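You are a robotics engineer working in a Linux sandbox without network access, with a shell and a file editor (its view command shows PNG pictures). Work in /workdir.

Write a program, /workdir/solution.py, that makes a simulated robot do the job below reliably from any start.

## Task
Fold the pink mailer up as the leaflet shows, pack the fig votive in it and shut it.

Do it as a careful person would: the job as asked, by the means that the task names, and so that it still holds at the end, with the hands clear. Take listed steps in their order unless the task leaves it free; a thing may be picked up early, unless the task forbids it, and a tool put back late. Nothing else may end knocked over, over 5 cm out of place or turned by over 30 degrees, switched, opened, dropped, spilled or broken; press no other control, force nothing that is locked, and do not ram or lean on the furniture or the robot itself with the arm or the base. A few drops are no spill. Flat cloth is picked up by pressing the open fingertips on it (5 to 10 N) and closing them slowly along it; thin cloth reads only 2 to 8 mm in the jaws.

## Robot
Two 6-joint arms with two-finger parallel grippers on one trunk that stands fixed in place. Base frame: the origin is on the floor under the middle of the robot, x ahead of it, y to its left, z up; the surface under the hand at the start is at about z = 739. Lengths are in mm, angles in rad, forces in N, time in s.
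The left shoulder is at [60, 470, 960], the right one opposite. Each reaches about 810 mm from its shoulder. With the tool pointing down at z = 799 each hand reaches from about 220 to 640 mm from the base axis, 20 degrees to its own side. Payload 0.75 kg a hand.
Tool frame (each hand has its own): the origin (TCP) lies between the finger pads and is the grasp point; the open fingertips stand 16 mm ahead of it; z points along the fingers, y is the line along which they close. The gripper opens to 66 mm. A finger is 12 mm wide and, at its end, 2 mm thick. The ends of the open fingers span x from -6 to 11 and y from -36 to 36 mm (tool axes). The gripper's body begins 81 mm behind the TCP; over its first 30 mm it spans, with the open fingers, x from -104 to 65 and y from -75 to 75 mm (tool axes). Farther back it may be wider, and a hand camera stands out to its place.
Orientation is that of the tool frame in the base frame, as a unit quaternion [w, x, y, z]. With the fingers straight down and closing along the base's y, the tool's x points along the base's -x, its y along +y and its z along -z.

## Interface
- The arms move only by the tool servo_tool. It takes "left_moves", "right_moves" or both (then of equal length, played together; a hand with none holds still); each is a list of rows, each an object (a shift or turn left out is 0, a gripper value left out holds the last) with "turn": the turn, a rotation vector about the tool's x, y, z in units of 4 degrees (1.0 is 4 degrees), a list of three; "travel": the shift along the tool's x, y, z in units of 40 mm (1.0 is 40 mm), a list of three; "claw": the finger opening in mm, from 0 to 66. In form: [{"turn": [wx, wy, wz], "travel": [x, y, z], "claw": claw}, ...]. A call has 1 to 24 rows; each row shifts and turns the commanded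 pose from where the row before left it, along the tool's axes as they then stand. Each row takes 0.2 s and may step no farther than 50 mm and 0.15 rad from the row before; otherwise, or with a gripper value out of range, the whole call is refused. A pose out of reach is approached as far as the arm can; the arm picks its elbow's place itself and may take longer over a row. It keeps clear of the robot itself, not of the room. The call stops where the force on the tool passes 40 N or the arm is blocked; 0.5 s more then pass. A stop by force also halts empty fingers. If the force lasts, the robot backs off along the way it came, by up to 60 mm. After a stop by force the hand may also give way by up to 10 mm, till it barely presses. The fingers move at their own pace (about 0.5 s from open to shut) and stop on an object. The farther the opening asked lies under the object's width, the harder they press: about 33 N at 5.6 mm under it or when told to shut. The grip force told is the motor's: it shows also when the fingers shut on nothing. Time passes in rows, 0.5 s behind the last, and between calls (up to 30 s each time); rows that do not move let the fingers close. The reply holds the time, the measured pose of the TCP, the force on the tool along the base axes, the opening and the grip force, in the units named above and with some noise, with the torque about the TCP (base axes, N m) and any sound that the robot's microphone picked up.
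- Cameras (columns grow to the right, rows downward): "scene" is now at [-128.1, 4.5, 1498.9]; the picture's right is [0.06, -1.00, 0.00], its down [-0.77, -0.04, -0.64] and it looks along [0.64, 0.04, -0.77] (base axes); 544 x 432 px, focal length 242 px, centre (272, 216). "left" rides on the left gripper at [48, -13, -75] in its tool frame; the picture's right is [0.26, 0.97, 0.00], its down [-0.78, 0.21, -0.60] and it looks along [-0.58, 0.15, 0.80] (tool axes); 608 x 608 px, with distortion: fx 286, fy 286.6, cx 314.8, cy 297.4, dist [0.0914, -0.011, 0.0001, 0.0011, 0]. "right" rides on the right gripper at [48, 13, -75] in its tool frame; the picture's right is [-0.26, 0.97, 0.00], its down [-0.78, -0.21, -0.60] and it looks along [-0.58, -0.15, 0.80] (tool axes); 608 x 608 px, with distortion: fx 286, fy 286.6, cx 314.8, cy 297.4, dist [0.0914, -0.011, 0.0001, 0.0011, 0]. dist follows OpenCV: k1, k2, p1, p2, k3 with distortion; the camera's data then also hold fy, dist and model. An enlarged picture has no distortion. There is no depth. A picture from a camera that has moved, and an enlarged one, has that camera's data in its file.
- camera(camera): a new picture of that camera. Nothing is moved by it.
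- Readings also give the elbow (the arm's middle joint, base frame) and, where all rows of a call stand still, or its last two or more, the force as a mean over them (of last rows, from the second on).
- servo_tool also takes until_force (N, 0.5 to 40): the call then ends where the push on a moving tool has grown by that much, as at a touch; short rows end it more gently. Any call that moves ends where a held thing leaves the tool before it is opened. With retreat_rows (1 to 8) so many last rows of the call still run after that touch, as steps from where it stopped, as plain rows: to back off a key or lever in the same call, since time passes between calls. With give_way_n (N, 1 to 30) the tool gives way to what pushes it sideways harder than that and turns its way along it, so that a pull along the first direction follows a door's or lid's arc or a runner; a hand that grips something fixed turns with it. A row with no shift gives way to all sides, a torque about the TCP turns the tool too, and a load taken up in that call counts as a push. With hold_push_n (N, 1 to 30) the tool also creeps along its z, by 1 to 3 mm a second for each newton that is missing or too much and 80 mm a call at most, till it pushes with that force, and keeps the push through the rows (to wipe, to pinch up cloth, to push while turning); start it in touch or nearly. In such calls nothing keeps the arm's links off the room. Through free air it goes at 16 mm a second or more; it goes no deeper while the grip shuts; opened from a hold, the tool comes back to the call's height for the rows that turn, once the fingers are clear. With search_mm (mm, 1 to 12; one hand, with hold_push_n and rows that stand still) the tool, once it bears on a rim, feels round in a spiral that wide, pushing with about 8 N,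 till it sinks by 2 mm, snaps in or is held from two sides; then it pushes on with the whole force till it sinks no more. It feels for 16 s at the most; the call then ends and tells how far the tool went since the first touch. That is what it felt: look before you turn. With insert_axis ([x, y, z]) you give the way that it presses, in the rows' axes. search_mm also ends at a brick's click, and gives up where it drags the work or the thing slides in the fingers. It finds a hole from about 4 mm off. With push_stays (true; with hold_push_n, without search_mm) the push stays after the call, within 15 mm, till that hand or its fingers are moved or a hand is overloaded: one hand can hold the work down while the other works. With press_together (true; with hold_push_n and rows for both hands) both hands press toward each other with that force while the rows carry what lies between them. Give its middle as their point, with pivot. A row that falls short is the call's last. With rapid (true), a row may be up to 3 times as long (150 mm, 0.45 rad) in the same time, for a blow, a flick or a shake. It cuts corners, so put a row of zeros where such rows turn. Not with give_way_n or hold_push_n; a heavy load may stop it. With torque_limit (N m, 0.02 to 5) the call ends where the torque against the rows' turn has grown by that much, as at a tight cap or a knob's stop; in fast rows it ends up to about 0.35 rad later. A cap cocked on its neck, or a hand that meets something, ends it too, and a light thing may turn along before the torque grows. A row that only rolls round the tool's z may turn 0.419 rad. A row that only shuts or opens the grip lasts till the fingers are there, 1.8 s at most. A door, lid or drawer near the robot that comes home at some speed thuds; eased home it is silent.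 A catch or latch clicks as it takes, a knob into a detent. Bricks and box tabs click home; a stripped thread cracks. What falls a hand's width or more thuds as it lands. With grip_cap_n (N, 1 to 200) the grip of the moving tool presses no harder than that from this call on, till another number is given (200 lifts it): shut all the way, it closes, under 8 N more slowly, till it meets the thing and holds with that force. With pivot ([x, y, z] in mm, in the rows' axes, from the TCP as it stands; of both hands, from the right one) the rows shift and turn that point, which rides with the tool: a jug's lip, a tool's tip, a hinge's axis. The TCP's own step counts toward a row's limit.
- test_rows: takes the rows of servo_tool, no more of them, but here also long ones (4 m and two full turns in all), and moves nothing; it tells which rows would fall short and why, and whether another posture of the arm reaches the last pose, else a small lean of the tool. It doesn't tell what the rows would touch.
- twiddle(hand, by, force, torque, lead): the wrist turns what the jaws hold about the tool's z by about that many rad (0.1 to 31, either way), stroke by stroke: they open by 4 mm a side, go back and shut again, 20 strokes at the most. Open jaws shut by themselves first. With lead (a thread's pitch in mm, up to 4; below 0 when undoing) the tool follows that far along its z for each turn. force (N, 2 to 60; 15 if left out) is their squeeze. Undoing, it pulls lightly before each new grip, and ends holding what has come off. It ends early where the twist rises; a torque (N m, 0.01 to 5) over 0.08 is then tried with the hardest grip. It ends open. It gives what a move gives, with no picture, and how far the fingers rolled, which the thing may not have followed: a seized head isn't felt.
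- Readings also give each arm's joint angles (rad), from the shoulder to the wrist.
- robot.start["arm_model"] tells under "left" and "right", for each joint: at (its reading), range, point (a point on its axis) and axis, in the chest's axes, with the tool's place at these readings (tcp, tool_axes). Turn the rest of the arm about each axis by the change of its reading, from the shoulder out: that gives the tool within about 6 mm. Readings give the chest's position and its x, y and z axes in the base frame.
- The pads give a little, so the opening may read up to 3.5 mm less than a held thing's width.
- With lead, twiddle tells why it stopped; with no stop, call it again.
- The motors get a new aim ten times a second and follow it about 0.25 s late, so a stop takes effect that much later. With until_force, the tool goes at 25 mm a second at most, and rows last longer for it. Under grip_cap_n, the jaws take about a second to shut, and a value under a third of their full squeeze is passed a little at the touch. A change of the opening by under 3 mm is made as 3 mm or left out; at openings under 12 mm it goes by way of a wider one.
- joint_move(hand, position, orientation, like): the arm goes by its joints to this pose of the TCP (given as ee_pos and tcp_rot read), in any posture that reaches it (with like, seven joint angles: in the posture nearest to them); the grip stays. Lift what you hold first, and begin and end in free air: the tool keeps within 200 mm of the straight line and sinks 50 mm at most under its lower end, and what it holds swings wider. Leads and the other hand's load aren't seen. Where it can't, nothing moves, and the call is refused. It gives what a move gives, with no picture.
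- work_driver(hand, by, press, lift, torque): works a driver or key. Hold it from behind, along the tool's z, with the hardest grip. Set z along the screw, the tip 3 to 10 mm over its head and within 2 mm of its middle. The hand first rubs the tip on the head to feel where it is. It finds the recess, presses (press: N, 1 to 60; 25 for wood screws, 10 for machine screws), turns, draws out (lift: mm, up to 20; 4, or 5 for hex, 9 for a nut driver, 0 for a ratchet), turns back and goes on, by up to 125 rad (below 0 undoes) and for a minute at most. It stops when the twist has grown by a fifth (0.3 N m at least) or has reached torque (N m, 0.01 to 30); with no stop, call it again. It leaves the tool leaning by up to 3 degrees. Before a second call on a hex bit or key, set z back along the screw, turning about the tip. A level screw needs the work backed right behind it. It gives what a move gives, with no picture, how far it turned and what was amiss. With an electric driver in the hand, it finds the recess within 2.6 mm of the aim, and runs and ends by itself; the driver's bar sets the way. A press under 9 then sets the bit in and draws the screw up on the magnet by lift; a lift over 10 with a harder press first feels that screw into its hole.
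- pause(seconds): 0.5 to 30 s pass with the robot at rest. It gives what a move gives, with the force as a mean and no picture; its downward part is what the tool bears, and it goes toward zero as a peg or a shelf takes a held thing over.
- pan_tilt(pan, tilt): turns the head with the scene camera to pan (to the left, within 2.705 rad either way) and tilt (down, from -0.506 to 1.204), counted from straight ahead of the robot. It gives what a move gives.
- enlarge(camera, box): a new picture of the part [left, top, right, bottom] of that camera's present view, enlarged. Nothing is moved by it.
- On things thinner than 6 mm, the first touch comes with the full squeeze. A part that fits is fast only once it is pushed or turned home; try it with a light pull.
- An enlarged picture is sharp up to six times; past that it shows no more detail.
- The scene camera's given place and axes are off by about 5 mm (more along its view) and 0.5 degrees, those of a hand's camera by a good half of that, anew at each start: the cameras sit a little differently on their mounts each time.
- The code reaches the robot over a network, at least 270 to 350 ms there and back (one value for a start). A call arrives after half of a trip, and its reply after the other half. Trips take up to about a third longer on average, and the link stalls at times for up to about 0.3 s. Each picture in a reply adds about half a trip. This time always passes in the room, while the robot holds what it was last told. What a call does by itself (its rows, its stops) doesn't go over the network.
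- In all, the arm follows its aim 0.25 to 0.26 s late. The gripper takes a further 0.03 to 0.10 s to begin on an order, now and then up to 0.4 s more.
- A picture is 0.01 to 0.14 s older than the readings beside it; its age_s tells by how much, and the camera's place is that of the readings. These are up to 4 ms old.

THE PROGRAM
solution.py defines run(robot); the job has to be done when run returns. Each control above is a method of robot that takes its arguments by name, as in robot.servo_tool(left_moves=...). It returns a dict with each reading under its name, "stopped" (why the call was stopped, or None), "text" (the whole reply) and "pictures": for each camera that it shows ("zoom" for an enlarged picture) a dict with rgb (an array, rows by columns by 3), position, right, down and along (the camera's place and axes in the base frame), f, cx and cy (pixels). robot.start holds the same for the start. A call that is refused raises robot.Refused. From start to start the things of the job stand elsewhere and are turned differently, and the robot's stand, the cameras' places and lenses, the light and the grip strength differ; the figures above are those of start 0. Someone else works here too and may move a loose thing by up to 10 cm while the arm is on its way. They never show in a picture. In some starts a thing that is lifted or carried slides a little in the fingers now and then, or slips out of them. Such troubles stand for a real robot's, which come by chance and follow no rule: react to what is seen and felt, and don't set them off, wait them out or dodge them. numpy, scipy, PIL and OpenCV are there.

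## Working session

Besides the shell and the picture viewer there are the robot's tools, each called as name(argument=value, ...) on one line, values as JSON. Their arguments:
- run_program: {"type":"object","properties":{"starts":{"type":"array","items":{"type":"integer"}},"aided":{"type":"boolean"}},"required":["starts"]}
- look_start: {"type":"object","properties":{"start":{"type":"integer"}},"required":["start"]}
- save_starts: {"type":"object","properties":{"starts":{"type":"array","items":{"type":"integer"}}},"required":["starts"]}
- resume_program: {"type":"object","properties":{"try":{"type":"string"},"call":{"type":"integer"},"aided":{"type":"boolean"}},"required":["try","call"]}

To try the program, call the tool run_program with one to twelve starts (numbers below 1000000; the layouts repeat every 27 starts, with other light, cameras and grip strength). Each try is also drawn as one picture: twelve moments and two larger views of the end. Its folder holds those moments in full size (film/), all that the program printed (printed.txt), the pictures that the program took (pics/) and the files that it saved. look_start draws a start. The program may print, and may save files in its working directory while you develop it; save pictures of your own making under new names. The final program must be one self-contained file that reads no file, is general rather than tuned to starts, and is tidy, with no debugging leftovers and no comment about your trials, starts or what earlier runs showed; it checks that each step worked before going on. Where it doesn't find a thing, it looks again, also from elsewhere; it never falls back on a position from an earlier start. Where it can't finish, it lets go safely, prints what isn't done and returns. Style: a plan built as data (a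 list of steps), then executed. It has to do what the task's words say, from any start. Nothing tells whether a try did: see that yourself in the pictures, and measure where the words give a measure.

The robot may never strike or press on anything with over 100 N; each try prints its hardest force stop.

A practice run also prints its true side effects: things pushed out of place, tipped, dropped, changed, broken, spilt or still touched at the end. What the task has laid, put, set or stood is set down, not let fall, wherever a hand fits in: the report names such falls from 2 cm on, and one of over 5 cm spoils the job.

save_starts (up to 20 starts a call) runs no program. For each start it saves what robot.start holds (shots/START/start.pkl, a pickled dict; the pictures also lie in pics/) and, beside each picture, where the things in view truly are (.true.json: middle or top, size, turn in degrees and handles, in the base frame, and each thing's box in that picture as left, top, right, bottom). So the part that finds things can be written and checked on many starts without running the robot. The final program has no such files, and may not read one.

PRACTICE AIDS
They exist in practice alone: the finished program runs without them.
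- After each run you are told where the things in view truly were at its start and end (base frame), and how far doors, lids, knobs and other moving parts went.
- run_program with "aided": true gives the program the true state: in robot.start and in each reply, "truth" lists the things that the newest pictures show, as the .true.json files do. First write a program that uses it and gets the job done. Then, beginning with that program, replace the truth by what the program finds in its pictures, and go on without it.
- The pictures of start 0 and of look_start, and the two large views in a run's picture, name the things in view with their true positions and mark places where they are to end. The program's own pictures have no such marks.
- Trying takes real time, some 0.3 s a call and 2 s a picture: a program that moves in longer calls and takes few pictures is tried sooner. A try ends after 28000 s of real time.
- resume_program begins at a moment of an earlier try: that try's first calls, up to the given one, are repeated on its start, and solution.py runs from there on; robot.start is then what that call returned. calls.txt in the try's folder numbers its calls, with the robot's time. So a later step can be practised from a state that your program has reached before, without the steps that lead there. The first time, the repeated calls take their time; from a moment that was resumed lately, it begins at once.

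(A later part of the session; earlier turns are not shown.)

```bash
cd /workdir; cat src/a_geometry.py src/b_arm.py
```

```text
"""Folds the pink mailer, packs the fig votive in it and shuts it.

The mailer's frame has its origin under the middle of its floor, u to the right, v toward the lid and z up.
Moves for one side are written for the right side and mirrored for the left.
Lengths are in mm, forces in N, couples in N m, and angles in degrees except for the arms' joints.
"""
import re
from collections import namedtuple

import cv2
import numpy as np
from scipy.ndimage import gaussian_filter, map_coordinates
from scipy.optimize import least_squares
from scipy.spatial.transform import Rotation


class Failed(Exception):
    """A step could not be done."""


# ---------------------------------------------------------------- geometry

U, V, Z = np.eye(3)
NONE = np.zeros(3)
SIGN = {'left': -1, 'right': 1}
OTHER = {'left': 'right', 'right': 'left'}
inv, norm = np.linalg.inv, np.linalg.norm


def sin(degrees):
    return np.sin(np.radians(degrees))


def cos(degrees):
    return np.cos(np.radians(degrees))


def unit(vector):
    return np.asarray(vector, float) / norm(vector)


def pose(position=NONE, axes=np.eye(3)):
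    T = np.eye(4)
    T[:3, :3], T[:3, 3] = axes, position
    return T


def spun(vector):
    """The rotation matrix of a rotation vector (rad)."""
    return cv2.Rodrigues(np.array(vector, float))[0]


def spin_of(axes):
    """The rotation vector (rad) of a rotation matrix."""
    return Rotation.from_matrix(axes).as_rotvec()


def turn(axis, degrees, point=NONE):
    """The motion that turns about an axis through a point."""
    R = spun(unit(axis) * np.radians(degrees))
    return pose(point - R @ point, R)


def moved(T, points):
    return np.asarray(points, float) @ T[:3, :3].T + T[:3, 3]


def between(A, B, part):
    return pose(A[:3, 3] + (B[:3, 3] - A[:3, 3]) * part, A[:3, :3] @ spun(spin_of(A[:3, :3].T @ B[:3, :3]) * part))


def apart(A, B):
    """The distance (mm) and the angle (rad) between two poses."""
    return norm(A[:3, 3] - B[:3, 3]), norm(spin_of(A[:3, :3].T @ B[:3, :3]))


def hand_at(position, along, camera, point=NONE):
    """The pose with the fingers pointing `along`, the camera on the side `camera`, and `point` of the tip at `position`."""
    z = unit(along)
    y = unit(np.cross(z, camera))
    R = np.column_stack([np.cross(y, z), y, z])
    return pose(position - R @ point, R)


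def span(first, last, step):
    """Evenly spaced values from first to last, both included, no farther apart than step."""
    return np.linspace(first, last, int(np.ceil(abs(last - first) / step)) + 1)


# ---------------------------------------------------------------- the mailer

CARD = 3.0
WALL_V, WALL_RISE, LID_V, TUCK_V = 56.5, 58.2, 115.7, 225.4
EAR_U, WING_U, OUTER_U, TOP_U, INNER_U, END_U = 84.9, 77.1, 88.3, 147.4, 154.1, 212.0
Panel = namedtuple('Panel', 'parent point axis outline')


def die_cut():
    """The panels of the flat blank, parents first: the crease that joins each to its parent, and its outline."""
    def whole(half):
        return half + [(-u, v) for u, v in half[::-1]]

    def panel(parent, u, v, axis, outline):
        points = np.array([(*corner, CARD / 2) for corner in outline])
        counterclockwise = np.cross(points, np.roll(points, -1, axis=0))[:, 2].sum() > 0
        return Panel(parent, np.array([u, v, CARD / 2]), axis, points if counterclockwise else points[::-1])

    rim = WALL_V + WALL_RISE
    ear = [(EAR_U, 59.5), (133.5, 59.5), (137, 63), (137, 98), (112, 112.5), (EAR_U, 114)]
    wing = [(WING_U, 118), (90, 119), (103, 128), (127, 163), (127, 201), (WING_U, 218)]
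    panels = {
        'floor': panel(None, 0, 0, U, whole([(OUTER_U, -WALL_V), (OUTER_U, WALL_V)])),
        'front wall': panel('floor', 0, -WALL_V, -U, whole([(EAR_U, -rim), (EAR_U, -WALL_V)])),
        'back wall': panel('floor', 0, WALL_V, U, whole([(EAR_U, WALL_V), (EAR_U, LID_V)])),
        'lid': panel('back wall', 0, LID_V, U, whole([(WING_U, LID_V), (WING_U, TUCK_V)])),
        'tuck flap': panel('lid', 0, TUCK_V, U, whole([(73, TUCK_V), (73, 258), (70, 268), (62, 276), (52, 278)])),
    }
    for side, s in SIGN.items():
        for name, parent, u, outline in [
                ('front ear', 'front wall', EAR_U, [(u, -v) for u, v in ear]),
                ('back ear', 'back wall', EAR_U, ear),
                ('lid wing', 'lid', WING_U, wing),
                ('outer wall', 'floor', OUTER_U, [(OUTER_U, -58), (TOP_U, -58), (TOP_U, 58), (OUTER_U, 58)]),
                ('wall top', f'{side} outer wall', TOP_U, [(TOP_U, -54), (INNER_U, -54), (INNER_U, 54), (TOP_U, 54)]),
                ('inner wall', f'{side} wall top', INNER_U, [(INNER_U, -54), (END_U, -51), (END_U, 51), (INNER_U, 54)])]:
            panels[f'{side} {name}'] = panel(parent, s * u, 0, -s * V, [(s * a, b) for a, b in outline])
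    return panels


PANELS = die_cut()


def folded(angles):
    """Where each panel is, as a motion from its place in the flat blank."""
    places = {}
    for name, panel in PANELS.items():
        places[name] = places.get(panel.parent, np.eye(4)) @ turn(panel.axis, angles.get(name, 0), panel.point)
    return places


# ---------------------------------------------------------------- the arms

JOINTS = [0, 1, 3, 4, 5, 6]
STIFFNESS = np.array([43, 265, 227, 78, 37, 10.4])      # N m/rad
TIP = pose([3.7, 0, 16])                                # between the fingertips, in the tool's frame
STIR = np.array([1, 1, 1, 2, 2, 3]) * 1e-3              # the least step that is asked of a joint
# The robot keeps these balls round the hand (middle and radius) away from the trunk's upper front edge (x, z).
HULL = np.array([[0, 35, 10, 66], [0, -35, 10, 66], [6, 39, -41, 83], [6, -39, -41, 83], [9, -34, -93, 103]])
TRUNK_EDGE = np.array([121, 801])
# Where the tip is to be, the opening, and the force (at a point in the tip's frame) and couple that it is to exert.
Aim = namedtuple('Aim', 'pose claw force point couple', defaults=(None, NONE, NONE, NONE))


def tool_pose(reply, hand):
    w, x, y, z = reply[f'{hand}_tcp_rot']
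    return pose(reply[f'{hand}_ee_pos'], Rotation.from_quat([x, y, z, w]).as_matrix())


class Linkage:
    """The kinematics of one arm, from the robot's own arm model."""

    def __init__(self, start, hand):
        model = start['arm_model'][hand]
        chest = pose(start['chest position'], spun(spin_of(np.transpose(start['chest axes']))))
        self.at, self.range = np.array(model['at'])[JOINTS], np.array(model['range'])[JOINTS]
        self.axes = np.array([unit(chest[:3, :3] @ axis) for axis in np.array(model['axis'])[JOINTS]])
        self.points = moved(chest, np.array(model['point'])[JOINTS])
        self.tool = chest @ pose(model['tcp'], spun(spin_of(np.transpose(model['tool_axes']))))

    def chain(self, q):
        """The tool's pose, and each joint's axis and a point on it."""
        R, shift, axes, points = np.eye(3), NONE, [], []
        for angle, axis, point in zip(q - self.at, self.axes, self.points):
            axes.append(R @ axis)
            points.append(R @ point + shift)
            R = R @ spun(axis * angle)
            shift = points[-1] - R @ point
        return pose(shift, R) @ self.tool, np.array(axes), np.array(points)

    def forward(self, q):
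        return self.chain(q)[0]

    def inverse(self, T, q):
        """The joint angles near q that reach T, and what is left of the error."""
        for _ in range(40):
            tool, axes, points = self.chain(q)
            error = np.r_[T[:3, 3] - tool[:3, 3], 200 * spin_of(T[:3, :3] @ tool[:3, :3].T)]
            if norm(error) < 0.02:
                break
            J = np.hstack([np.cross(axes, tool[:3, 3] - points), 200 * axes]).T
            step = np.linalg.solve(J.T @ J + 25 * np.eye(6), J.T @ error)
            q = np.clip(q + step * min(1, 0.4 / abs(step).max()), *self.range.T)
        return q, norm(error)

    def weight(self, q):
        """The torque of gravity on each joint, from rough masses of the links."""
        tool, axes, points = self.chain(q)
        middles = np.vstack([(points[1:5] + points[2:6]) / 2, moved(tool, [-20, 0, -100])])
        loads = np.outer([0.8, 0.8, 0.4, 0.12, 0.6], -0.00981 * Z)
        return np.array([np.cross(middles - points[j], loads)[max(j - 1, 0):].sum(0) @ axes[j] for j in range(6)])


class Arm:
    """One arm: where its tip truly is, and the command that brings its soft, rubbing joints to an aim."""

    def __init__(self, start, hand):
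        self.hand, self.links = hand, Linkage(start, hand)
        self.offsets, self.stand = np.zeros(6), np.eye(4)
        self.read(start)
        self.command = tool_pose(start, hand)
        self.wanted, self.asked = self.q.copy(), self.q.copy()
        self.heading, self.trim = np.zeros(6), np.zeros(6)
        self.first_weight = self.links.weight(self.q)
        # Each joint rests off its command by a constant, a share of its load and a lag behind its last motion.
        self.lag = np.array([[0, 0, 2.5], [0, 3, 21], [0, 0, 8], [0, 0, 3.5], [0, 0, 4], [0, 0, 4]]) * 1e-3
        doubt = np.array([[3, 0, 1], [8, 1, 3], [8, 1, 3], [5, 0, 1.5], [5, 3, 1.5], [5, 0, 1.5]]) * 1e-3
        self.lag_doubt = np.array([np.diag(row ** 2) for row in doubt])
        self.aim = Aim(self.tip(), self.gap)

    def read(self, reply):
        """Takes the readings; the tool's pose is finer than the joint angles, so it refines them."""
        q = np.array(reply[f'{self.hand}_joint angles'])[JOINTS]
        tool, axes, points = self.links.chain(q)
        told = tool_pose(reply, self.hand)
        J = np.hstack([np.cross(axes, tool[:3, 3] - points) / 0.2, axes / 0.0012]).T
        error = np.r_[(told - tool)[:3, 3] / 0.2, spin_of(told[:3, :3] @ tool[:3, :3].T) / 0.0012]
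        self.q = q + np.linalg.solve(J.T @ J + np.eye(6) / 0.001 ** 2, J.T @ error)
        self.force = np.array(reply[f'{self.hand}_wrist_force'])
        self.gap, self.grip = reply[f'{self.hand}_finger_gap'], reply[f'{self.hand}_grasp_force']

    def tip(self, q=None):
        return self.stand @ self.links.forward((self.q if q is None else q) + self.offsets) @ TIP

    def joints_for(self, T, near):
        q, error = self.links.inverse(inv(self.stand) @ T @ inv(TIP), near + self.offsets)
        return q - self.offsets if error < 1.5 else None

    def route(self, poses):
        """The best posture for following the poses: its margin to what hinders the arm, and its first joint angles."""
        balls = np.array([moved(inv(self.stand) @ T @ inv(TIP), HULL[:, :3] * [1, -SIGN[self.hand], 1]) for T in poses])
        trunk = (np.hypot(*np.maximum(balls[..., ::2] - TRUNK_EDGE, 0).T).T - HULL[:, 3]).min()
        best = -np.inf, None
        for pitch, roll in [(1.2, 0), (1.2, -2), (1.2, 2), (-0.9, 0), (-0.9, -2), (-0.9, 2)]:
            qs = [np.array([0.8, 0.4, 1.4, 0, pitch, roll])]
            for T in poses:
                qs.append(self.joints_for(T, qs[-1]))
                if qs[-1] is None:
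                    break
            else:
                qs = np.array(qs[1:])
                room = np.minimum(qs - self.links.range[:, 0], self.links.range[:, 1] - qs) * [1, 2.5, 1, 1, 1, 1]
                margin = min(room.min(), abs(qs[:, 4]).min(), trunk / 50, 0.55)
                margin -= 0.02 * (abs(np.diff(qs, axis=0)).sum() + norm(qs[0] - self.q)) + 0.1 * max(abs(qs[:, 3]).max() - 1.6, 0)
                best = max(best, (margin, qs[0]), key=lambda entry: entry[0])
        return best

    def lag_terms(self, q, heading):
        return np.column_stack([np.ones(6), self.links.weight(q) - self.first_weight, -heading])

    def lead(self, q, heading):
        return q - (self.lag_terms(q, heading) * self.lag).sum(1)

    def learn(self, before):
        """Refines the lag of the joints that have just moved in free air."""
        terms = self.lag_terms(self.q, self.heading)
        self.lag_doubt[:, 0, 0] += 0.0007 ** 2
        for j in np.flatnonzero(((self.q - before) * self.heading > 0.002) & (abs(self.q - self.wanted) < 0.03)):
            doubt, h = self.lag_doubt[j], terms[j]
            gain = doubt @ h / (h @ doubt @ h + 0.003 ** 2)
            self.lag[j] += gain * (self.q[j] - self.asked[j] - h @ self.lag[j])
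            self.lag_doubt[j] = doubt - np.outer(gain, h @ doubt)

    def give(self, q, aim):
        """How far the joints give under the aim's load."""
        tool, axes, points = self.links.chain(q + self.offsets)
        levers = np.cross(axes, moved(tool @ TIP, aim.point) - points) / 1000
        return (levers @ aim.force + axes @ aim.couple) / STIFFNESS

    def order(self, aim, q=None):
        """The command (pose and opening) for an aim."""
        q = self.joints_for(aim.pose, self.wanted) if q is None else q
        if q is None:
            raise Failed(f'the {self.hand} hand cannot reach its work')
        stirs = abs(q - self.wanted) > STIR
        self.heading[stirs], self.wanted[stirs] = np.sign(q - self.wanted)[stirs], q[stirs]
        self.asked[stirs] = self.lead(q, self.heading)[stirs]
        self.aim = aim
        return self.links.forward(self.asked + self.give(q, aim) + self.trim), aim.claw

    def nudge(self):
        """Changes the command so as to make up for what the joints have fallen short."""
        short = self.wanted - self.q
        off = abs(short) > 1.5 * STIR
        onward = off & (np.sign(short) == self.heading)
        self.asked[onward] += 1.1 * short[onward]
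        self.asked[off & ~onward] = self.lead(self.wanted, np.sign(short))[off & ~onward]
        self.heading[off] = np.sign(short[off])
        return self.order(self.aim, self.wanted.copy())

    def row(self, goal, claw):
        distance, angle = apart(self.command, goal)
        goal = between(self.command, goal, min(1, 49 / max(distance, 1e-9), 0.147 / max(angle, 1e-9)))
        step, self.command = inv(self.command) @ goal, goal
        return {'travel': (step[:3, 3] / 40).tolist(), 'turn': (np.degrees(spin_of(step[:3, :3])) / 4).tolist(),
                'claw': float(claw)}


class Rig:
    """Both arms, moved together."""

    def __init__(self, robot):
        self.robot = robot
        self.arms = {hand: Arm(robot.start, hand) for hand in SIGN}
        self.clicks = 0

    def take(self, reply):
        for arm in self.arms.values():
            arm.read(reply)
        self.clicks += str(reply.get('heard')).count('click')
        return reply

    def wait(self, seconds):
        for part in np.diff(span(0, seconds, 30)):
            self.take(self.robot.pause(seconds=float(part)))

    def send(self, orders, **options):
        """Plays a list of commands for each hand. A card that shifts in the jaws stops a call, but not the move."""
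        stops = 0
        while any(orders.values()):
            rows = {f'{hand}_moves': [self.arms[hand].row(*order) for order in orders[hand][:24]] for hand in orders}
            reply = self.take(self.robot.servo_tool(**rows, **options))
            done = 24
            short = [float(mm) + 100 * float(rad) for mm, rad in re.findall(r'by ([\d.]+) mm and ([\d.]+) rad', reply['text'])]
            if reply['stopped'] or 'out of reach' in reply['text'] and max(short, default=np.inf) > 8:
                stops += 1
                for hand in orders:
                    self.arms[hand].command = tool_pose(reply, hand)
                if stops > 4 or 'left the tool' not in (reply['stopped'] or ''):
                    raise Failed(reply['stopped'] or 'a hand fell short of its aim')
                done = int(re.search(r'row (\d+)', reply['stopped'])[1]) - 1
            orders = {hand: rest[done:] for hand, rest in orders.items()}

    def move(self, ways, step=20, bend=6, rest=1, **options):
        """Takes each hand through its aims, in rows of at most `step` mm and `bend` degrees."""
        orders = {hand: [] for hand in ways}
        for aims in zip(*ways.values()):
            legs, rows = [], 1
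            for hand, new in zip(ways, aims):
                old = self.arms[hand].aim
                distance, angle = apart(old.pose, new.pose)
                rows = max(rows, distance / step, np.degrees(angle) / bend, norm(new.force - old.force) / 3)
                legs.append((hand, old, new._replace(claw=old.claw) if new.claw is None else new))
            for part in span(0, 1, 1 / rows)[1:]:
                for hand, old, new in legs:
                    rest_of_aim = [a + (b - a) * part for a, b in zip(old[1:], new[1:])]
                    orders[hand].append(self.arms[hand].order(Aim(between(old.pose, new.pose, part), *rest_of_aim)))
        self.send({hand: rows + rows[-1:] * rest for hand, rows in orders.items()}, **options)

    def glide(self, hand, aims, within=None, **pace):
        """Moves a hand in free air; with `within`, it is then brought that near its aim."""
        arm = self.arms[hand]
        before, arm.trim = arm.q.copy(), np.zeros(6)
        self.move({hand: aims}, **pace)
        arm.learn(before)
        for _ in range(3 if within else 0):
            if not within < apart(arm.aim.pose, arm.tip())[0] < 12:
                break
            before = arm.q.copy()
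            self.send({hand: [arm.nudge()] * 2})
            arm.learn(before)

    def swing(self, hand, aim, then=()):
        """Takes a hand by its joints to an aim, in a posture from which it can go on through the aims `then`."""
        arm = self.arms[hand]
        q = arm.route([aim.pose] + [later.pose for later in then])[1]
        if q is None:
            raise Failed(f'the {hand} hand cannot reach its work')
        before, arm.trim = arm.q.copy(), np.zeros(6)
        if aim.claw is not None and abs(aim.claw - arm.aim.claw) > 1:
            self.send({hand: [(arm.command, aim.claw)]})
        arm.command, _ = arm.order(aim._replace(claw=arm.aim.claw) if aim.claw is None else aim, q)
        x, y, z, w = Rotation.from_matrix(arm.command[:3, :3]).as_quat().tolist()
        reply = self.take(self.robot.joint_move(hand=hand, position=arm.command[:3, 3].tolist(), orientation=[w, x, y, z],
                                                like=np.insert(q, 2, 0).tolist()))
        if reply['stopped']:
            arm.command = tool_pose(reply, hand)
            raise Failed(reply['stopped'])
        arm.learn(before)

    def bear(self, hand, aims, gain=0.7, most=14, **pace):
        """Moves a hand against a springy load, and after each aim leans into what it has fallen short, by `most` N at most."""
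        arm = self.arms[hand]
        for aim in aims:
            self.move({hand: [aim]}, **pace)
            arm.trim = arm.trim + gain * (arm.wanted - arm.q)
            arm.trim *= min(1, most * 0.55 / max(norm(arm.trim * STIFFNESS * [1, 0.5, 1, 1, 1, 1]), 1e-9))
```

```bash
cd /workdir; cat src/d_job.py src/e_steps.py
```

```text
# ---------------------------------------------------------------- the job

PARKED = hand_at([340, -290, 1000], [0.1, 0.1, -1], [-0.5, -0.8, 0])


class Hand:
    """One hand, told in a frame of the work and as if for its right side."""

    def __init__(self, rig, name, frame, side=None):
        self.rig, self.name, self.arm = rig, name, rig.arms[name]
        self.side = SIGN[side or name]
        self.frame = frame @ np.diag([self.side, 1, 1, 1])
        self.mirror = np.diag([1, self.side, 1, 1])

    def placed(self, aims):
        R = self.frame[:3, :3]
        return [Aim(self.frame @ aim.pose @ self.mirror, aim.claw, R @ aim.force, self.mirror[:3, :3] @ aim.point,
                    self.side * R @ aim.couple) for aim in aims]

    def tip(self):
        return inv(self.frame) @ self.arm.tip() @ self.mirror

    def aimed(self):
        return inv(self.frame) @ self.arm.aim.pose @ self.mirror

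    def move(self, *aims, **pace):
        self.rig.move({self.name: self.placed(aims)}, **pace)

    def glide(self, *aims, **pace):
        self.rig.glide(self.name, self.placed(aims), **pace)

    def bear(self, *aims, **pace):
        self.rig.bear(self.name, self.placed(aims), **pace)

    def swing(self, aim, *then):
        self.rig.swing(self.name, *self.placed([aim]), self.placed(then))

    def jaws(self, claw, rows=3, **options):
        self.rig.send({self.name: [self.arm.order(self.arm.aim._replace(claw=claw))] * rows}, **options)

    def easiest(self, choices, poses_of):
        """The choice whose poses the arm follows with the most margin."""
        return max(choices, key=lambda choice: self.arm.route([self.frame @ T @ self.mirror for T in poses_of(choice)])[0])

    def reach(self, T, claw, back=80, then=(), within=1.5):
        """Brings the hand to a pose, the last `back` mm along its fingers."""
        self.swing(Aim(backed(T, back), claw), Aim(T), *map(Aim, then))
        self.glide(Aim(backed(T, min(back, 25))))
        self.glide(Aim(T), step=12, within=within)

    def leave(self, back=80):
        self.glide(Aim(backed(self.aimed(), back)))


def backed(T, distance):
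    return T @ pose(-distance * Z)


def together(*ways, **pace):
    """Moves two hands at once; each way is a hand and its aims."""
    ways[0][0].rig.move({hand.name: hand.placed(aims) for hand, aims in ways}, **pace)


def crease_moment(degrees, length=170):
    """The moment (N m) that it takes to bend a fresh crease of this length so far."""
    return np.sign(degrees) * 0.12 * np.radians(min(1.4 * abs(degrees), 0.42 * abs(degrees) + 22)) * length / 170


class Job:
    """What is known of the work: the mailer's frame and the angles of its creases."""

    def __init__(self, robot):
        self.rig = Rig(robot)
        self.box, self.angles = None, dict.fromkeys(PANELS, 0.0)
        self.first_place = None

    def work_place(self):
        """Where the blank is folded: as near the robot's middle as the table's edge and the things beside it allow."""
        for y in range(48, 200, 2):
            u, v, _ = moved(inv(self.first_place), [365, y, 0])
            if u < 38 and v > -72:
                break
        return pose([365, y, self.box[2, 3]], spun(Z * np.radians(-97)))

    def hand(self, name, side=None):
        return Hand(self.rig, name, self.box, side)

    def place(self, panel, **changed):
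        return folded({**self.angles, **{name.replace('_', ' '): angle for name, angle in changed.items()}})[panel]

    def park(self, name):
        T = PARKED if name == 'right' else np.diag([1, -1, 1, 1]) @ PARKED @ np.diag([1, -1, 1, 1])
        self.rig.swing(name, Aim(T))

    def look(self, *panels):
        pass
# ---------------------------------------------------------------- front and back wall

FRONT_CREASE, BACK_CREASE, LID_CREASE = (PANELS[name].point for name in ('front wall', 'back wall', 'lid'))


def on_front_wall(u, height, angle=90, lean=0, camera=U):
    """The pose that pinches the front wall from above, leaning by `lean` to the right."""
    point = FRONT_CREASE + [u, 0, height]
    return turn(-U, angle - 90, FRONT_CREASE) @ turn(V, lean, point) @ hand_at(point, -Z, camera)


def lift_front_wall(job):
    """One fingertip pins the floor at the crease while the other hooks the wall's edge and the hand rolls inward."""
    hand = job.hand('left')
    u = hand.easiest([40, 25, -25, -40], lambda u: [pose(-30 * V) @ on_front_wall(u, 0), on_front_wall(u, 0, 140)])

    def span_of(tilt, gap, height=3.5):
        pivot = np.array([u, 3 - WALL_V, height])
        return turn(-U, tilt, pivot) @ hand_at(pivot, -Z, U, [0, -gap / 2, 0])

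    def pinning(tilt, gap, claw, press=16):
        return Aim(span_of(tilt, gap), claw, -press * Z, -gap / 2 * V)

    def stroke(gap):
        hand.move(*[pinning(tilt, gap, 0) for tilt in span(0, 48, 6)], bend=2.5)
        job.rig.wait(4)
        hand.move(pinning(36, gap, 0, 12), rest=0)
        hand.move(pinning(36, 66, 66, 7), step=3)
        hand.move(*[pinning(tilt, 66, 66, 7) for tilt in span(30, 0, 6)], bend=4)

    hand.reach(span_of(-2, 66, 10), 66, then=[span_of(50, 57)], within=1)
    hand.move(Aim(span_of(-2, 66, 4.5)), pinning(-2, 66, 66), step=3)
    hand.jaws(0, rows=4, grip_cap_n=10)
    hand.move(*[pinning(tilt, 60, 0) for tilt in (-1.6, -1.2, -0.5)], rest=0)
    stroke(57)
    hand.move(pinning(0, 66, 66), pinning(0, 52, 0), step=3, rest=3)
    stroke(52)
    for gap in (44, 36, 28, 20, 12, 4):
        hand.move(pinning(2, gap, gap - 3 if gap > 5 else 0, 13), step=2, grip_cap_n=20 if gap > 30 else 200)
    hand.move(*[pinning(tilt, 4, 0, 5) for tilt in [*span(5, 42, 8), *span(34, 0, 8)]], bend=4)
    hand.move(pinning(0, 40, 40, 5), step=4)
    job.angles['front wall'] = 68
    hand.leave()
    job.look('front wall')


def set_front_wall(job, bend=143, seconds=50):
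    """Holds the wall over-bent until it stays upright."""
    hand, start = job.hand('left'), job.angles['front wall']
    u = hand.easiest([40, 25, -25, -40], lambda u: [on_front_wall(u, 20, angle) for angle in (start, 90, bend)])

    def bent(angle):
        return Aim(on_front_wall(u, 20, angle), 0, -6 * Z, NONE, -U * crease_moment(angle) * min(1, (angle - start) / 40))

    hand.reach(on_front_wall(u, 20, start), 30, then=[bent(bend).pose])
    hand.jaws(0, grip_cap_n=200)
    hand.move(*[bent(angle) for angle in span(start, bend, 8)], bend=4)
    job.rig.wait(seconds)
    hand.move(*[Aim(on_front_wall(u, 20, angle)) for angle in span(bend - 10, 90, 10)], bend=5)
    hand.jaws(30)
    job.angles['front wall'] = 88
    hand.leave()
    job.look('front wall')


def heeled(part):
    """The blank with its right side lifted, by this part of the full way."""
    return pose(4 * part * Z) @ turn(-V, 25 * part, -137 * U)


def heel_blank(job):
    """The left hand lifts the blank's right side by the front wall and turns its lid toward the right hand."""
    holder = job.hand('left', 'right')
    goal = pose([365, *job.box[1:3, 3]], spun(Z * np.radians(-106)))

    def way(grip):
        up = [heeled(part) @ grip for part in span(0, 1, 0.25)]
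        return up + [between(np.eye(4), inv(job.box) @ goal, part) @ up[-1] for part in span(0.1, 1, 0.15)]

    grips = [on_front_wall(u, 18, 87, lean, -U) for u in (-22, 22) for lean in (-14, -7, 0)]
    job.grip = holder.easiest(grips, lambda grip: way(grip) + [inv(job.box) @ goal @ grip])
    holder.reach(job.grip, 30, then=way(job.grip))
    holder.jaws(0, grip_cap_n=200)
    holder.glide(*map(Aim, way(job.grip)), step=8, bend=3, within=2)
    job.box = goal
    say(job, 'heeled', snap=1)


def raise_back_wall(job, bend=144, lid_back=55, seconds=50):
    """The right hand takes the lid and carries it forward, which bends the back wall up and the lid back."""
    holder, hand = job.hand('left', 'right'), job.hand('right')
    in_jaws = hand_at([47, 190, CARD / 2], [-cos(5), 0, -sin(5)], -V)

    def carrying(wall, lid, heel=0):
        floor = heeled(heel) @ turn(U, -2 * heel, FRONT_CREASE)
        T = floor @ job.place('lid', back_wall=wall, lid=lid) @ in_jaws
        hinge = moved(floor @ job.place('back wall', back_wall=wall), LID_CREASE)
        along, across = np.array([[0, cos(wall), sin(wall)], [0, -sin(wall), cos(wall)]]) @ floor[:3, :3].T
        sideways = (crease_moment(wall) - crease_moment(lid)) / 0.059
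        force = sideways * across - np.interp(wall, [0, 20, 90, 140], [0, 3, 3, 1]) * along
        return Aim(T, 0, force, moved(inv(T), hinge), crease_moment(lid) * U)

    way = [(0, 0, 1), (15, 10, 0.95), (30, 10, 0.6), (45, 8, 0.25), (60, 5, 0), (75, 0, 0), (90, 0, 0)]
    way += [(wall, -lid_back * (wall - 90) / (bend - 90), 0) for wall in span(100, bend, 12)]
    aims = [carrying(*angles) for angles in way]
    hand.reach(aims[0].pose, 60, back=115, then=[aim.pose for aim in aims], within=3)
    say(job, 'there', snap=1)
    hand.jaws(0, grip_cap_n=200)
    say(job, 'taken')
    for aim, (wall, lid, heel) in zip(aims[1:], way[1:]):
        hold = heeled(heel) @ turn(U, np.interp(wall, [90, 125], [0, 16]), FRONT_CREASE) @ job.grip
        together((hand, [aim]), (holder, [Aim(hold, 0, -0.7 * aim.force[1] * V - 3 * Z * (heel == 0))]), step=8, bend=4)
        say(job, f'wall {wall:.0f} lid {lid:.0f}')
    say(job, 'bent', snap=1)
    job.rig.wait(seconds)
    say(job, 'held')
    rest = [Aim(job.place('lid', back_wall=wall, lid=lid) @ in_jaws) for wall, lid in [(115, -0.8 * lid_back), (90, -0.55 * lid_back)]]
    together((hand, rest), (holder, [Aim(turn(U, out, FRONT_CREASE) @ job.grip) for out in (14, -5)]), step=8, bend=4)
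    hand.jaws(50)
    say(job, 'free', snap=1)
    job.angles.update({'back wall': 88, 'lid': -0.55 * lid_back})
    hand.leave(110)
    holder.jaws(30)
    job.look('back wall', 'lid')


def square_up(job):
    """The left hand sets the blank where both hands reach all of it."""
    job.park('right')
    holder = job.hand('left', 'right')
    grip = holder.aimed()
    shift = inv(job.box) @ job.work_place()
    holder.jaws(0)
    holder.glide(*[Aim(pose(4 * Z) @ between(np.eye(4), shift, part) @ grip) for part in (0, 0.5, 1)], Aim(shift @ grip),
                 step=8, bend=3)
    holder.jaws(30)
    holder.leave()
    job.box = job.box @ shift
    job.look()
```

```bash
cd /workdir; cat src/f_sides.py src/p_plan.py dev/harness.py dev/build.py
```

```text
# ---------------------------------------------------------------- ears and side walls

# A fingertip's way from behind an ear until the ear is over-bent: its place, the hand's lean, nod, roll and opening.
EAR_WAYS = {
    'front': [(116, -84, 27, 25, 0, 0, 0), (125, -68, 28, 25, 0, 0, 0), (122, -46, 29, 25, 0, 0, 0),
              (109, -30, 29, 22, -3, 0, 0), (90, -22, 30, 18, -7, 0, 0), (73, -24, 30, 15, -10, 0, 0),
              (63, -30, 29, 15, -10, 0, 0), (55, -38, 29, 15, -10, 0, 0)],
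    'back': [(119, 86, 26, 30, 0, 30, 50), (125, 65, 28, 30, 0, 30, 50), (120, 45, 30, 30, 0, 30, 50),
             (108, 31, 31, 21, 6, 30, 40), (94, 25, 32, 12, 12, 30, 24), (73, 26, 32, 5, 17, 30, 14),
             (61, 35, 31, 5, 20, 30, 14), (53, 46, 30, 5, 20, 30, 14)],
}


def fingertip(u, v, z, lean, nod, roll, gap):
    """One fingertip at a point; the hand leans to the right, nods toward the front, and is rolled."""
    point = np.array([u, v, z], float)
    return Aim(turn(U, nod, point) @ turn(V, lean, point) @ turn(Z, roll, point) @ hand_at(point, -Z, -U, [0, gap / 2, 0]), gap)


def hold_front(job, name, lean=25):
    """A hand pinches the front wall on its own side and bears down on it."""
    holder = job.hand(name)
    job.grip = on_front_wall(45, 30, 88, lean, -U)
    holder.reach(on_front_wall(45, 30, job.angles['front wall'], lean, -U), 24, back=70)
    holder.jaws(0, grip_cap_n=200)
    holder.move(Aim(job.grip, 0, -6 * Z))
    job.angles['front wall'] = 88
    say(job, 'holds')


def beside(point, tilt, finger=0, nod=0):
    """The pose that closes across the side wall, tilted outward, with the point `finger` mm out from between the tips."""
    along = [-sin(tilt) * cos(nod), sin(nod), -cos(tilt) * cos(nod)]
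    return hand_at(np.array(point, float), along, -V, [0, -finger, 0])


SIDE_CREASE = PANELS['right outer wall'].point
SIDE_GRIP = beside([EAR_U, 24, 29], 3, nod=22)


def hold_ear(job, name):
    """A hand pinches the back ear on its own side and presses it to the floor, which draws the back wall upright."""
    holder, start = job.hand(name), job.angles['back wall']

    def grip(wall):
        return turn(U, wall - 90, BACK_CREASE) @ SIDE_GRIP

    holder.reach(grip(start), 34, back=60, then=[grip(93)])
    holder.jaws(0, grip_cap_n=20)
    holder.move(*[Aim(grip(wall), 0, -3 * Z) for wall in span(start, 91, 5)], bend=3, rest=0)
    job.grip = pose(-2 * Z) @ grip(91)
    holder.move(Aim(job.grip, 0, -7 * Z))
    job.angles['back wall'] = 91
    say(job, 'holds')


def hold_side(job, name):
    """A hand pinches the locked side wall on its own side and bears down on it."""
    holder = job.hand(name)
    job.grip = SIDE_GRIP
    holder.reach(job.grip, 30, back=60)
    holder.jaws(0, grip_cap_n=200)
    holder.move(Aim(job.grip, 0, -6 * Z))
    say(job, 'holds')


def let_go(job, name):
    holder = job.hand(name)
    holder.move(Aim(holder.aimed(), 24), rest=2)
    holder.leave(70)
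    job.park(name)
    job.look()


def fold_ear(job, side, wall, seconds=3):
    """A fingertip pushes the ear round until it lies nearly flat on its wall; it springs back to a right angle."""
    hand = job.hand(side)
    aims = [fingertip(*place) for place in EAR_WAYS[wall]]
    hand.reach(aims[0].pose, aims[0].claw, back=70, then=[aim.pose for aim in aims], within=3)
    hand.move(*aims[1:], step=8, bend=4)
    job.rig.wait(seconds)
    say(job, 'held')
    hand.move(*aims[-2:2:-1], step=6, bend=4)
    hand.leave(70)
    job.angles[f'{side} {wall} ear'] = 88
    job.look(f'{side} {wall} ear')


def raise_outer_wall(job, side, v=-25):
    """The holder heels the blank so that a finger gets under the side flap, which the finger then lifts."""
    holder, hand = job.hand(OTHER[side]), job.hand(side)

    def lifting(angle):
        point = SIDE_CREASE + [104 * cos(angle) + 2 * sin(angle), v, 104 * sin(angle) + 4 * cos(angle)]
        return beside(point, np.interp(angle, [0, 90], [60, 25]), 33)

    arc = [lifting(angle) for angle in span(0, 96, 8)]
    holder.move(Aim(turn(V, 6, SIDE_CREASE) @ job.grip), step=4, bend=2)
    hand.reach(pose(36 * U + 2 * Z) @ arc[0], 66, back=50, then=arc)
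    hand.glide(Aim(arc[0]), step=8)
    say(job, 'under')
    together((hand, [Aim(arc[2])]), (holder, [Aim(job.grip, 0, -6 * Z)]), step=4, bend=2)
    hand.move(*map(Aim, arc[3:]), step=10, bend=4)
    say(job, 'up')
    hand.move(*map(Aim, arc[-2:3:-1]), step=10, bend=4)
    hand.glide(Aim(pose(45 * U) @ arc[4]))
    job.angles[f'{side} outer wall'] = 46
    job.look(f'{side} outer wall')


# The inner fingertip's way that folds the inner wall over and down: its u and z, the hand's tilt, nod and opening.
INNER_WALL_WAY = [(178, 42, 45, 0, 30), (160, 68, 42, 0, 36), (135, 88, 38, 0, 44), (108, 99, 34, 0, 52),
                  (86, 102, 30, 0, 60), (66, 96, 30, 2, 60), (51, 82, 30, 5, 60), (45, 63, 28, 9, 58),
                  (46, 45, 20, 14, 50), (51, 30, 12, 19, 42), (56, 17, 5, 22, 35), (61, 12, 0, 24, 29)]


def lock_inner_wall(job, side, v=-18):
    """One finger folds the inner wall over the ears while the other backs the outer wall; a squeeze clicks it home."""
    hand, clicks = job.hand(side), job.rig.clicks

    def squeezing(z, tilt=0, press=0):
        return Aim(beside([89.5, v, z], tilt, 4.5, 24), 0, -press * Z)

    aims = [Aim(beside([u, v, z], tilt, -gap / 2, nod), gap) for u, z, tilt, nod, gap in INNER_WALL_WAY]
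    hand.reach(pose(20 * U) @ aims[0].pose, aims[0].claw, back=40, then=[aim.pose for aim in aims], within=3)
    hand.move(*aims, step=8, bend=4)
    say(job, 'over')
    for _ in range(4):
        hand.move(squeezing(12), step=3, rest=4, grip_cap_n=200)
        say(job, 'squeezed')
        if hand.arm.gap > 11:
            hand.move(squeezing(12, 10), squeezing(12), bend=2)
            say(job, 'rocked')
        hand.jaws(0, grip_cap_n=7)
        hand.move(squeezing(7, press=8), step=1.5, rest=2)
        say(job, 'slid')
        if job.rig.clicks > clicks:
            break
        hand.move(Aim(beside([90.5, v, 14], 0, 10, 24), 20), step=3)
    else:
        raise Failed(f'the {side} inner wall did not click')
    hand.move(Aim(squeezing(10).pose, 26), step=3, rest=2)
    say(job, 'open')
    hand.leave(80)
    job.angles.update({f'{side} {panel}': 90 for panel in ('outer wall', 'wall top', 'inner wall')})
    job.look(f'{side} inner wall')
PLAN = [
    ('lift the front wall', lift_front_wall),
    ('set the front wall', set_front_wall),
    ('heel the blank over', heel_blank),
    ('raise the back wall', raise_back_wall),
    ('square the blank up', square_up),
    ('hold with the left hand', hold_front, 'left'),
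    ('fold the right back ear', fold_ear, 'right', 'back'),
    ('fold the right front ear', fold_ear, 'right', 'front'),
    ('let go with the left hand', let_go, 'left'),
    ('hold with the right hand', hold_front, 'right'),
    ('fold the left back ear', fold_ear, 'left', 'back'),
    ('fold the left front ear', fold_ear, 'left', 'front'),
    ('raise the left outer wall', raise_outer_wall, 'left'),
    ('let go with the right hand', let_go, 'right'),
    ('hold the right back ear', hold_ear, 'right'),
    ('lock the left inner wall', lock_inner_wall, 'left'),
    ('let go with the right hand', let_go, 'right'),
    ('hold the left wall', hold_side, 'left'),
    ('raise the right outer wall', raise_outer_wall, 'right'),
    ('lock the right inner wall', lock_inner_wall, 'right'),
    ('let go with the left hand', let_go, 'left'),
]


# ================================================================ development harness
import pickle, io, base64, zlib, traceback, sys


class Rec:
    def __init__(s, robot):
        s.r = robot; s.log = []; s.last = dict(robot.start); s.Refused = robot.Refused; s.start = robot.start; s.n = 0; s.told = {}
        s.log.append(('start', {}, s.slim(robot.start)))
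    def slim(s, r):
        d = dict(r)
        d['pictures'] = {k: {**{a: b for a, b in p.items() if a != 'rgb'}, 'png': cv2.imencode('.png', p['rgb'][:, :, ::-1])[1]} for k, p in r.get('pictures', {}).items()}
        return d
    def __getattr__(s, n):
        def f(**k):
            r = getattr(s.r, n)(**k); s.n += 1; s.log.append((n, k, s.slim(r))); s.last.update(r)
            if r['stopped']: print('   [%d stop: %s]' % (s.n, r['stopped'][11:75]))
            if r.get('heard') and not DRY: print('   [%d heard %s]' % (s.n, r['heard']))
            for m in re.findall(r'(\w+) hand out of reach[^(]*\(([^\n]*)', r['text']): print('   [%d %s short: %s]' % (s.n, m[0], m[1][-60:]))
            return r
        return f


def freeze(job):
    class P(pickle.Pickler):
        def persistent_id(s, o):
            if isinstance(o, Rec): return 'robot'
            if isinstance(o, type) and globals().get(o.__name__) is o and o.__module__ == Job.__module__: return o.__name__
    b = io.BytesIO(); P(b, 4).dump(job); return b.getvalue()


def thaw(data, rec):
    class Q(pickle.Unpickler):
        def persistent_load(s, n): return rec if n == 'robot' else globals()[n]
    return Q(io.BytesIO(data)).load()


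SHORT = {'left': 'L', 'right': 'R', 'front': 'f', 'back': 'b', 'outer': 'o', 'inner': 'i', 'wall': '', 'ear': 'e', 'top': 't', 'lid': 'lid', 'wing': 'w', 'tuck': 'tuck', 'flap': ''}


def true_state(truth):
    T = {t['name']: t for t in truth or []}
    if 'pink mailer' not in T: return None, {}
    ang = {n[12:]: t['now'] for n, t in T.items() if n.startswith('pink mailer ') and 'now' in t}
    m = T['pink mailer']; B = pose([m['centre'][0], m['centre'][1], 741.], spun(Z * np.radians(m['yaw'])))
    return B, ang


def say(job, msg, snap=0, show=None):
    r = job.rig.robot
    if DRY: return
    if snap:
        c = r.start['pictures']['scene'] if not hasattr(job, 'scene0') else job.scene0
        d = moved(job.box, [0, 20, 50]) - c['position']; z = d @ c['along']
        u, v = c['cx'] + c['f'] * (d @ c['right']) / z, c['cy'] + c['f'] * (d @ c['down']) / z; w = 210 * c['f'] / z
        r.enlarge(camera='scene', box=[int(u - w), int(v - w * .8), int(u + w), int(v + w * .8)])
    B, ang = true_state(r.last.get('truth')); s = ''
    if B is not None:
        m = [t for t in r.last['truth'] if t['name'] == 'pink mailer'][0]; d = inv(job.box) @ B
        s = 'box %d,%d,%d %d/%d ' % (*d[:2, 3].round(), m['centre'][2] - 742, round(np.degrees(spin_of(d[:3, :3])[2])), m['tilt'])
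    old = r.told
    for n in PANELS:
        if n in ang and (abs(ang[n] - old.get(n, 0)) > 1.2 or (show == 'all' and abs(ang[n]) > 1)):
            s += ''.join(SHORT[w] for w in n.split()) + '=%.0f ' % ang[n]; old[n] = ang[n]
    r.told = old
    for h, a in job.rig.arms.items():
        T = inv(job.box) @ a.tip()
        if T[2, 3] < 200 and show != 'all':
            R = job.box[:3, :3].T; e = R @ (a.tip() - a.aim.pose)[:3, 3]; w = np.degrees(R @ spin_of(a.tip()[:3, :3] @ a.aim.pose[:3, :3].T))
            f = lambda x: ','.join('%d' % round(c) for c in x)
            s += '|%s %s e%s r%s F%s g%.0f ' % (h[0], f(T[:3, 3]), f(e), f(w), f(R @ a.force), a.gap)
    print(msg, s)


def true_look(job, *panels, **kw):
    if DRY: return
    r = job.rig.robot
    say(job, 'look', snap=1, show='all')
    B, ang = true_state(r.last.get('truth'))
    if B is not None: job.box = B
    job.angles.update(ang)


def dev_run(robot):
    rec = Rec(robot); states = {}
    try:
        if STATE:
            rec.n, data = pickle.loads(zlib.decompress(base64.b64decode(STATE))); job = thaw(data, rec)
            if getattr(job, 'first_place', None) is None: job.first_place = pose([392, 53, 741.], spun(Z * np.radians(-45)))
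        else:
            job = Job(rec)
            job.scene0 = {k: np.array(v) if isinstance(v, list) else v for k, v in robot.start['pictures']['scene'].items() if k != 'rgb'}
            if TRUTH:
                job.first_place = job.box = true_state(robot.start['truth'])[0]
                for h, a in job.rig.arms.items():
                    if not DRY: a.offsets, a.stand = np.array(CAL[h][0]), np.array(CAL[h][1]); a.aim = Aim(a.tip(), a.gap)
                    job.park(h)
        robot.job = job
        for i, (name, action, *args) in list(enumerate(PLAN))[FIRST:LAST + 1]:
            states[i] = (rec.n, freeze(job)); robot.step = name
            if not DRY: print('== %d %s (call %d, t=%.0f)' % (i, name, rec.n, rec.last['t']))
            action(job, *args)
            states[i + 1] = (rec.n, freeze(job))
    except Failed as e: print('FAILED', e, [f'{f.name}:{f.lineno}' for f in traceback.extract_tb(sys.exc_info()[2])][1:-1])
    except Exception: traceback.print_exc(file=sys.stdout)
    finally:
        if not DRY: pickle.dump(rec.log, open('log.pkl', 'wb')); pickle.dump(states, open('states.pkl', 'wb'))


run = dev_run
DRY = False
if TRUTH: Job.look = true_look
# build.py first last [try]  -> solution.py with the harness; with a try: resumes from its saved state
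import sys,glob,pickle,zlib,base64,py_compile,os
def source(extra=''):
    return '\n\n'.join(open(f).read() for f in sorted(glob.glob('/workdir/src/*.py')))+extra
def build(first=0,last=99,tr=None,truth=True,extra=''):
    state=None
    if tr:
        d=glob.glob('/workdir/runs/%s_*'%tr)[0];st=pickle.load(open(d+'/states.pkl','rb'))
        k=int(os.environ.get('AT',first));state=base64.b64encode(zlib.compress(pickle.dumps(st[k]))).decode();print('resume',os.path.basename(d),'call',st[k][0])
    return source()+'\n'+open('/workdir/dev/cal_s0.py').read()+'\nFIRST,LAST,TRUTH=%d,%d,%r\nSTATE=%r\n'%(first,last,truth,state)+open('/workdir/dev/harness.py').read()+extra
if __name__=='__main__':
    a=sys.argv[1:];x=os.environ.get('X')
    open('/workdir/solution.py','w').write(build(int(a[0]),int(a[1]),a[2] if a[2:] else None,os.environ.get('TRUTH','1')=='1','\n'+open('/workdir/dev/'+x).read() if x else ''))
    py_compile.compile('/workdir/solution.py',doraise=True)
```

resume_program(try="042_start0", call=201, aided=true)

```text
start 0: the program ran to its end; ended at 532 s after 32 calls; force stops 0; side effects: vt mailer right back ear is still touched; vt mailer left side is still touched; vt mailer left inner is still touched; picture: runs/046_start0/film.png
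truly, at the start (base frame, mm): pink mailer middle [392.0, 53.0, 742.0], turned -45.0 degrees; fig votive middle [608.0, -151.0, 768.0], turned 139.0 degrees; pink mailer inside top [395.0, 56.0, 744.0], turned -45.0 degrees; pink mailer left back ear middle [375.0, 191.0, 743.0], turned to -0.0 degrees (shut 90.0, open 0.0); pink mailer left lid wing middle [444.0, 244.0, 743.0], turned to 0.0 degrees (shut 90.0, open 0.0); pink mailer left outer wall middle [309.0, 137.0, 742.0], turned to -0.0 degrees (shut 90.0, open 0.0); pink mailer left wall top middle [286.0, 160.0, 742.0], turned to -0.0 degrees (shut 90.0, open 0.0); pink mailer back wall middle [453.0, 114.0, 743.0], turned to 0.2 degrees (shut 90.0, open 0.0); pink mailer left inner wall middle [263.0, 183.0, 742.0], turned to -0.0 degrees (shut 90.0, open 0.0); grey silicone mat middle [482.0, 125.0, 741.0], turned -135.0 degrees; pink mailer lid middle [513.0, 174.0, 743.0], turned to 0.1 degrees (shut 90.0, open 0.0); pink mailer right front ear middle [410.0, -84.0, 742.0], turned to 0.0 degrees (shut 90.0, open 0.0); pink mailer front wall middle [332.0, -7.0, 742.0], turned to 0.0 degrees (shut 90.0, open 0.0); pink mailer left front ear middle [255.0, 71.0, 742.0], turned to 0.0 degrees (shut 90.0, open 0.0); pink mailer tuck flap middle [570.0, 231.0, 744.0], turned to -0.0 degrees (shut 90.0, open 0.0); pink mailer right outer wall middle [476.0, -30.0, 742.0], turned to -0.0 degrees (shut 90.0, open 0.0)
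truly, at the end (base frame, mm): pink mailer middle [375.0, 48.0, 743.0], turned -97.0 degrees; fig votive middle [607.0, -152.0, 768.0], turned 139.0 degrees; pink mailer inside top [379.0, 48.0, 745.0], turned -97.0 degrees; pink mailer left front ear middle [350.0, 137.0, 776.0], turned to 89.6 degrees (shut 90.0, open 0.0); pink mailer right back ear middle [395.0, -42.0, 769.0], turned to 86.9 degrees (shut 90.0, open 0.0); pink mailer left inner wall middle [385.0, 123.0, 779.0], turned to 115.2 degrees (shut 90.0, open 0.0); pink mailer left outer wall middle [387.0, 135.0, 774.0], turned to 90.0 degrees (shut 90.0, open 0.0); pink mailer left wall top middle [386.0, 132.0, 806.0], turned to 50.7 degrees (shut 90.0, open 0.0); pink mailer right outer wall middle [360.0, -69.0, 742.0], turned to 1.1 degrees (shut 90.0, open 0.0); pink mailer right front ear middle [328.0, -35.0, 774.0], turned to 81.8 degrees (shut 90.0, open 0.0); pink mailer left back ear middle [417.0, 128.0, 772.0], turned to 90.0 degrees (shut 90.0, open 0.0); pink mailer right wall top middle [356.0, -101.0, 742.0], turned to 0.2 degrees (shut 90.0, open 0.0); pink mailer front wall middle [315.0, 56.0, 772.0], turned to 81.0 degrees (shut 90.0, open 0.0); pink mailer right lid wing middle [440.0, -61.0, 852.0], turned to 0.2 degrees (shut 90.0, open 0.0); pink mailer back wall middle [431.0, 41.0, 773.0], turned to 91.6 degrees (shut 90.0, open 0.0); pink mailer right inner wall middle [352.0, -133.0, 743.0], turned to -0.0 degrees (shut 90.0, open 0.0)
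truly, parts that move: pink mailer left back ear turns from 90 (shut) to 0 (open) degrees: -0 at the start, -0 to 97 on the way, 90 at the end; pink mailer left lid wing turns from 90 (shut) to 0 (open) degrees: 0 at the start, -1.5 to 0 on the way, -1.5 at the end; pink mailer left outer wall turns from 90 (shut) to 0 (open) degrees: -0 at the start, -0 to 90.6 on the way, 90 at the end; pink mailer left wall top turns from 90 (shut) to 0 (open) degrees: -0 at the start, -0 to 63.6 on the way, 50.7 at the end; pink mailer back wall turns from 90 (shut) to 0 (open) degrees: 0.2 at the start, 0.2 to 92 on the way, 91.6 at the end; pink mailer left inner wall turns from 90 (shut) to 0 (open) degrees: -0 at the start, -0 to 122.9 on the way, 115.2 at the end; pink mailer lid turns from 90 (shut) to 0 (open) degrees: 0.1 at the start, -26.5 to 0.1 on the way, -26.5 at the end; pink mailer right front ear turns from 90 (shut) to 0 (open) degrees: 0 at the start, 0 to 90.1 on the way, 81.8 at the end
== 14 hold the right back ear (call 201, t=466)
holds box -10,17,5 -11/3 f=85 b=92 lid=-26 Lfe=91 Lo=38 Rfe=82 Rbe=78 Ro=3 |l -202,-20,89 e0,0,5 r0,0,0 F0,2,-4 g66 |r 84,23,29 e-1,0,2 r0,0,0 F1,0,13 g2 
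== 15 lock the left inner wall (call 209, t=481)
over box -8,18,0 -12/0 f=80 Lfe=93 Lbe=97 Lo=91 Lt=61 Li=96 Ro=1 |l -90,-3,21 e-14,15,9 r1,0,3 F-22,-1,20 g30 |r 85,24,29 e0,1,2 r0,0,0 F1,1,16 g2 
squeezed box -8,18,0 -11/0 Lbe=95 Lt=55 Li=108 |l -92,-5,21 e-7,13,9 r1,-1,4 F0,11,4 g24 |r 85,24,29 e0,1,3 r0,0,0 F0,0,16 g2 
rocked box -7,17,0 -11/0 Lfe=90 Lbe=91 Li=119 |l -95,-5,23 e-10,13,11 r1,-1,3 F-18,1,20 g16 |r 85,24,29 e0,0,3 r0,0,0 F1,-1,17 g2 
slid box -7,17,0 -11/0 Lt=51 Li=121 Rbe=80 |l -94,-3,22 e-9,15,15 r1,0,2 F-17,2,31 g17 |r 85,24,29 e0,1,3 r0,0,0 F2,0,16 g2 
squeezed box -4,13,0 -9/0 Lt=47 Li=123 Rbe=83 |l -90,-11,21 e-5,7,9 r0,-1,3 F-2,2,9 g17 |r 86,24,29 e1,1,3 r0,0,0 F2,-1,17 g2 
rocked box -4,13,0 -8/0 Lbe=90 Lt=56 |l -93,-9,22 e-8,9,10 r0,0,1 F-20,-4,22 g10 |r 86,24,29 e1,1,3 r0,0,0 F3,-1,18 g2 
slid box -4,13,0 -8/0 Li=121 |l -91,-7,21 e-6,11,14 r1,0,2 F-17,-3,31 g12 |r 87,25,29 e2,1,3 r0,0,0 F2,0,17 g2 
squeezed box 0,10,0 -6/0 Li=123 Rbe=86 |l -87,-14,20 e-2,4,8 r0,-1,1 F-2,-2,11 g10 |r 88,26,29 e3,2,2 r0,0,0 F4,-1,17 g2 
slid box 0,10,0 -6/0 Lt=58 Li=120 |l -86,-12,19 e-1,6,12 r1,-1,1 F-9,-3,27 g11 |r 88,26,29 e3,2,2 r0,0,0 F4,0,17 g2 
squeezed box 2,9,0 -5/0 Li=122 |l -86,-15,19 e-1,3,7 r0,-1,1 F2,2,3 g9 |r 88,26,29 e3,3,2 r0,0,0 F2,0,18 g2 
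slid box 2,9,0 -5/0 f=81 Lt=59 Li=120 |l -85,-14,18 e0,4,11 r1,-1,1 F-6,-5,34 g10 |r 88,27,29 e4,3,2 r0,0,0 F2,1,17 g2 
FAILED the left inner wall did not click []
```

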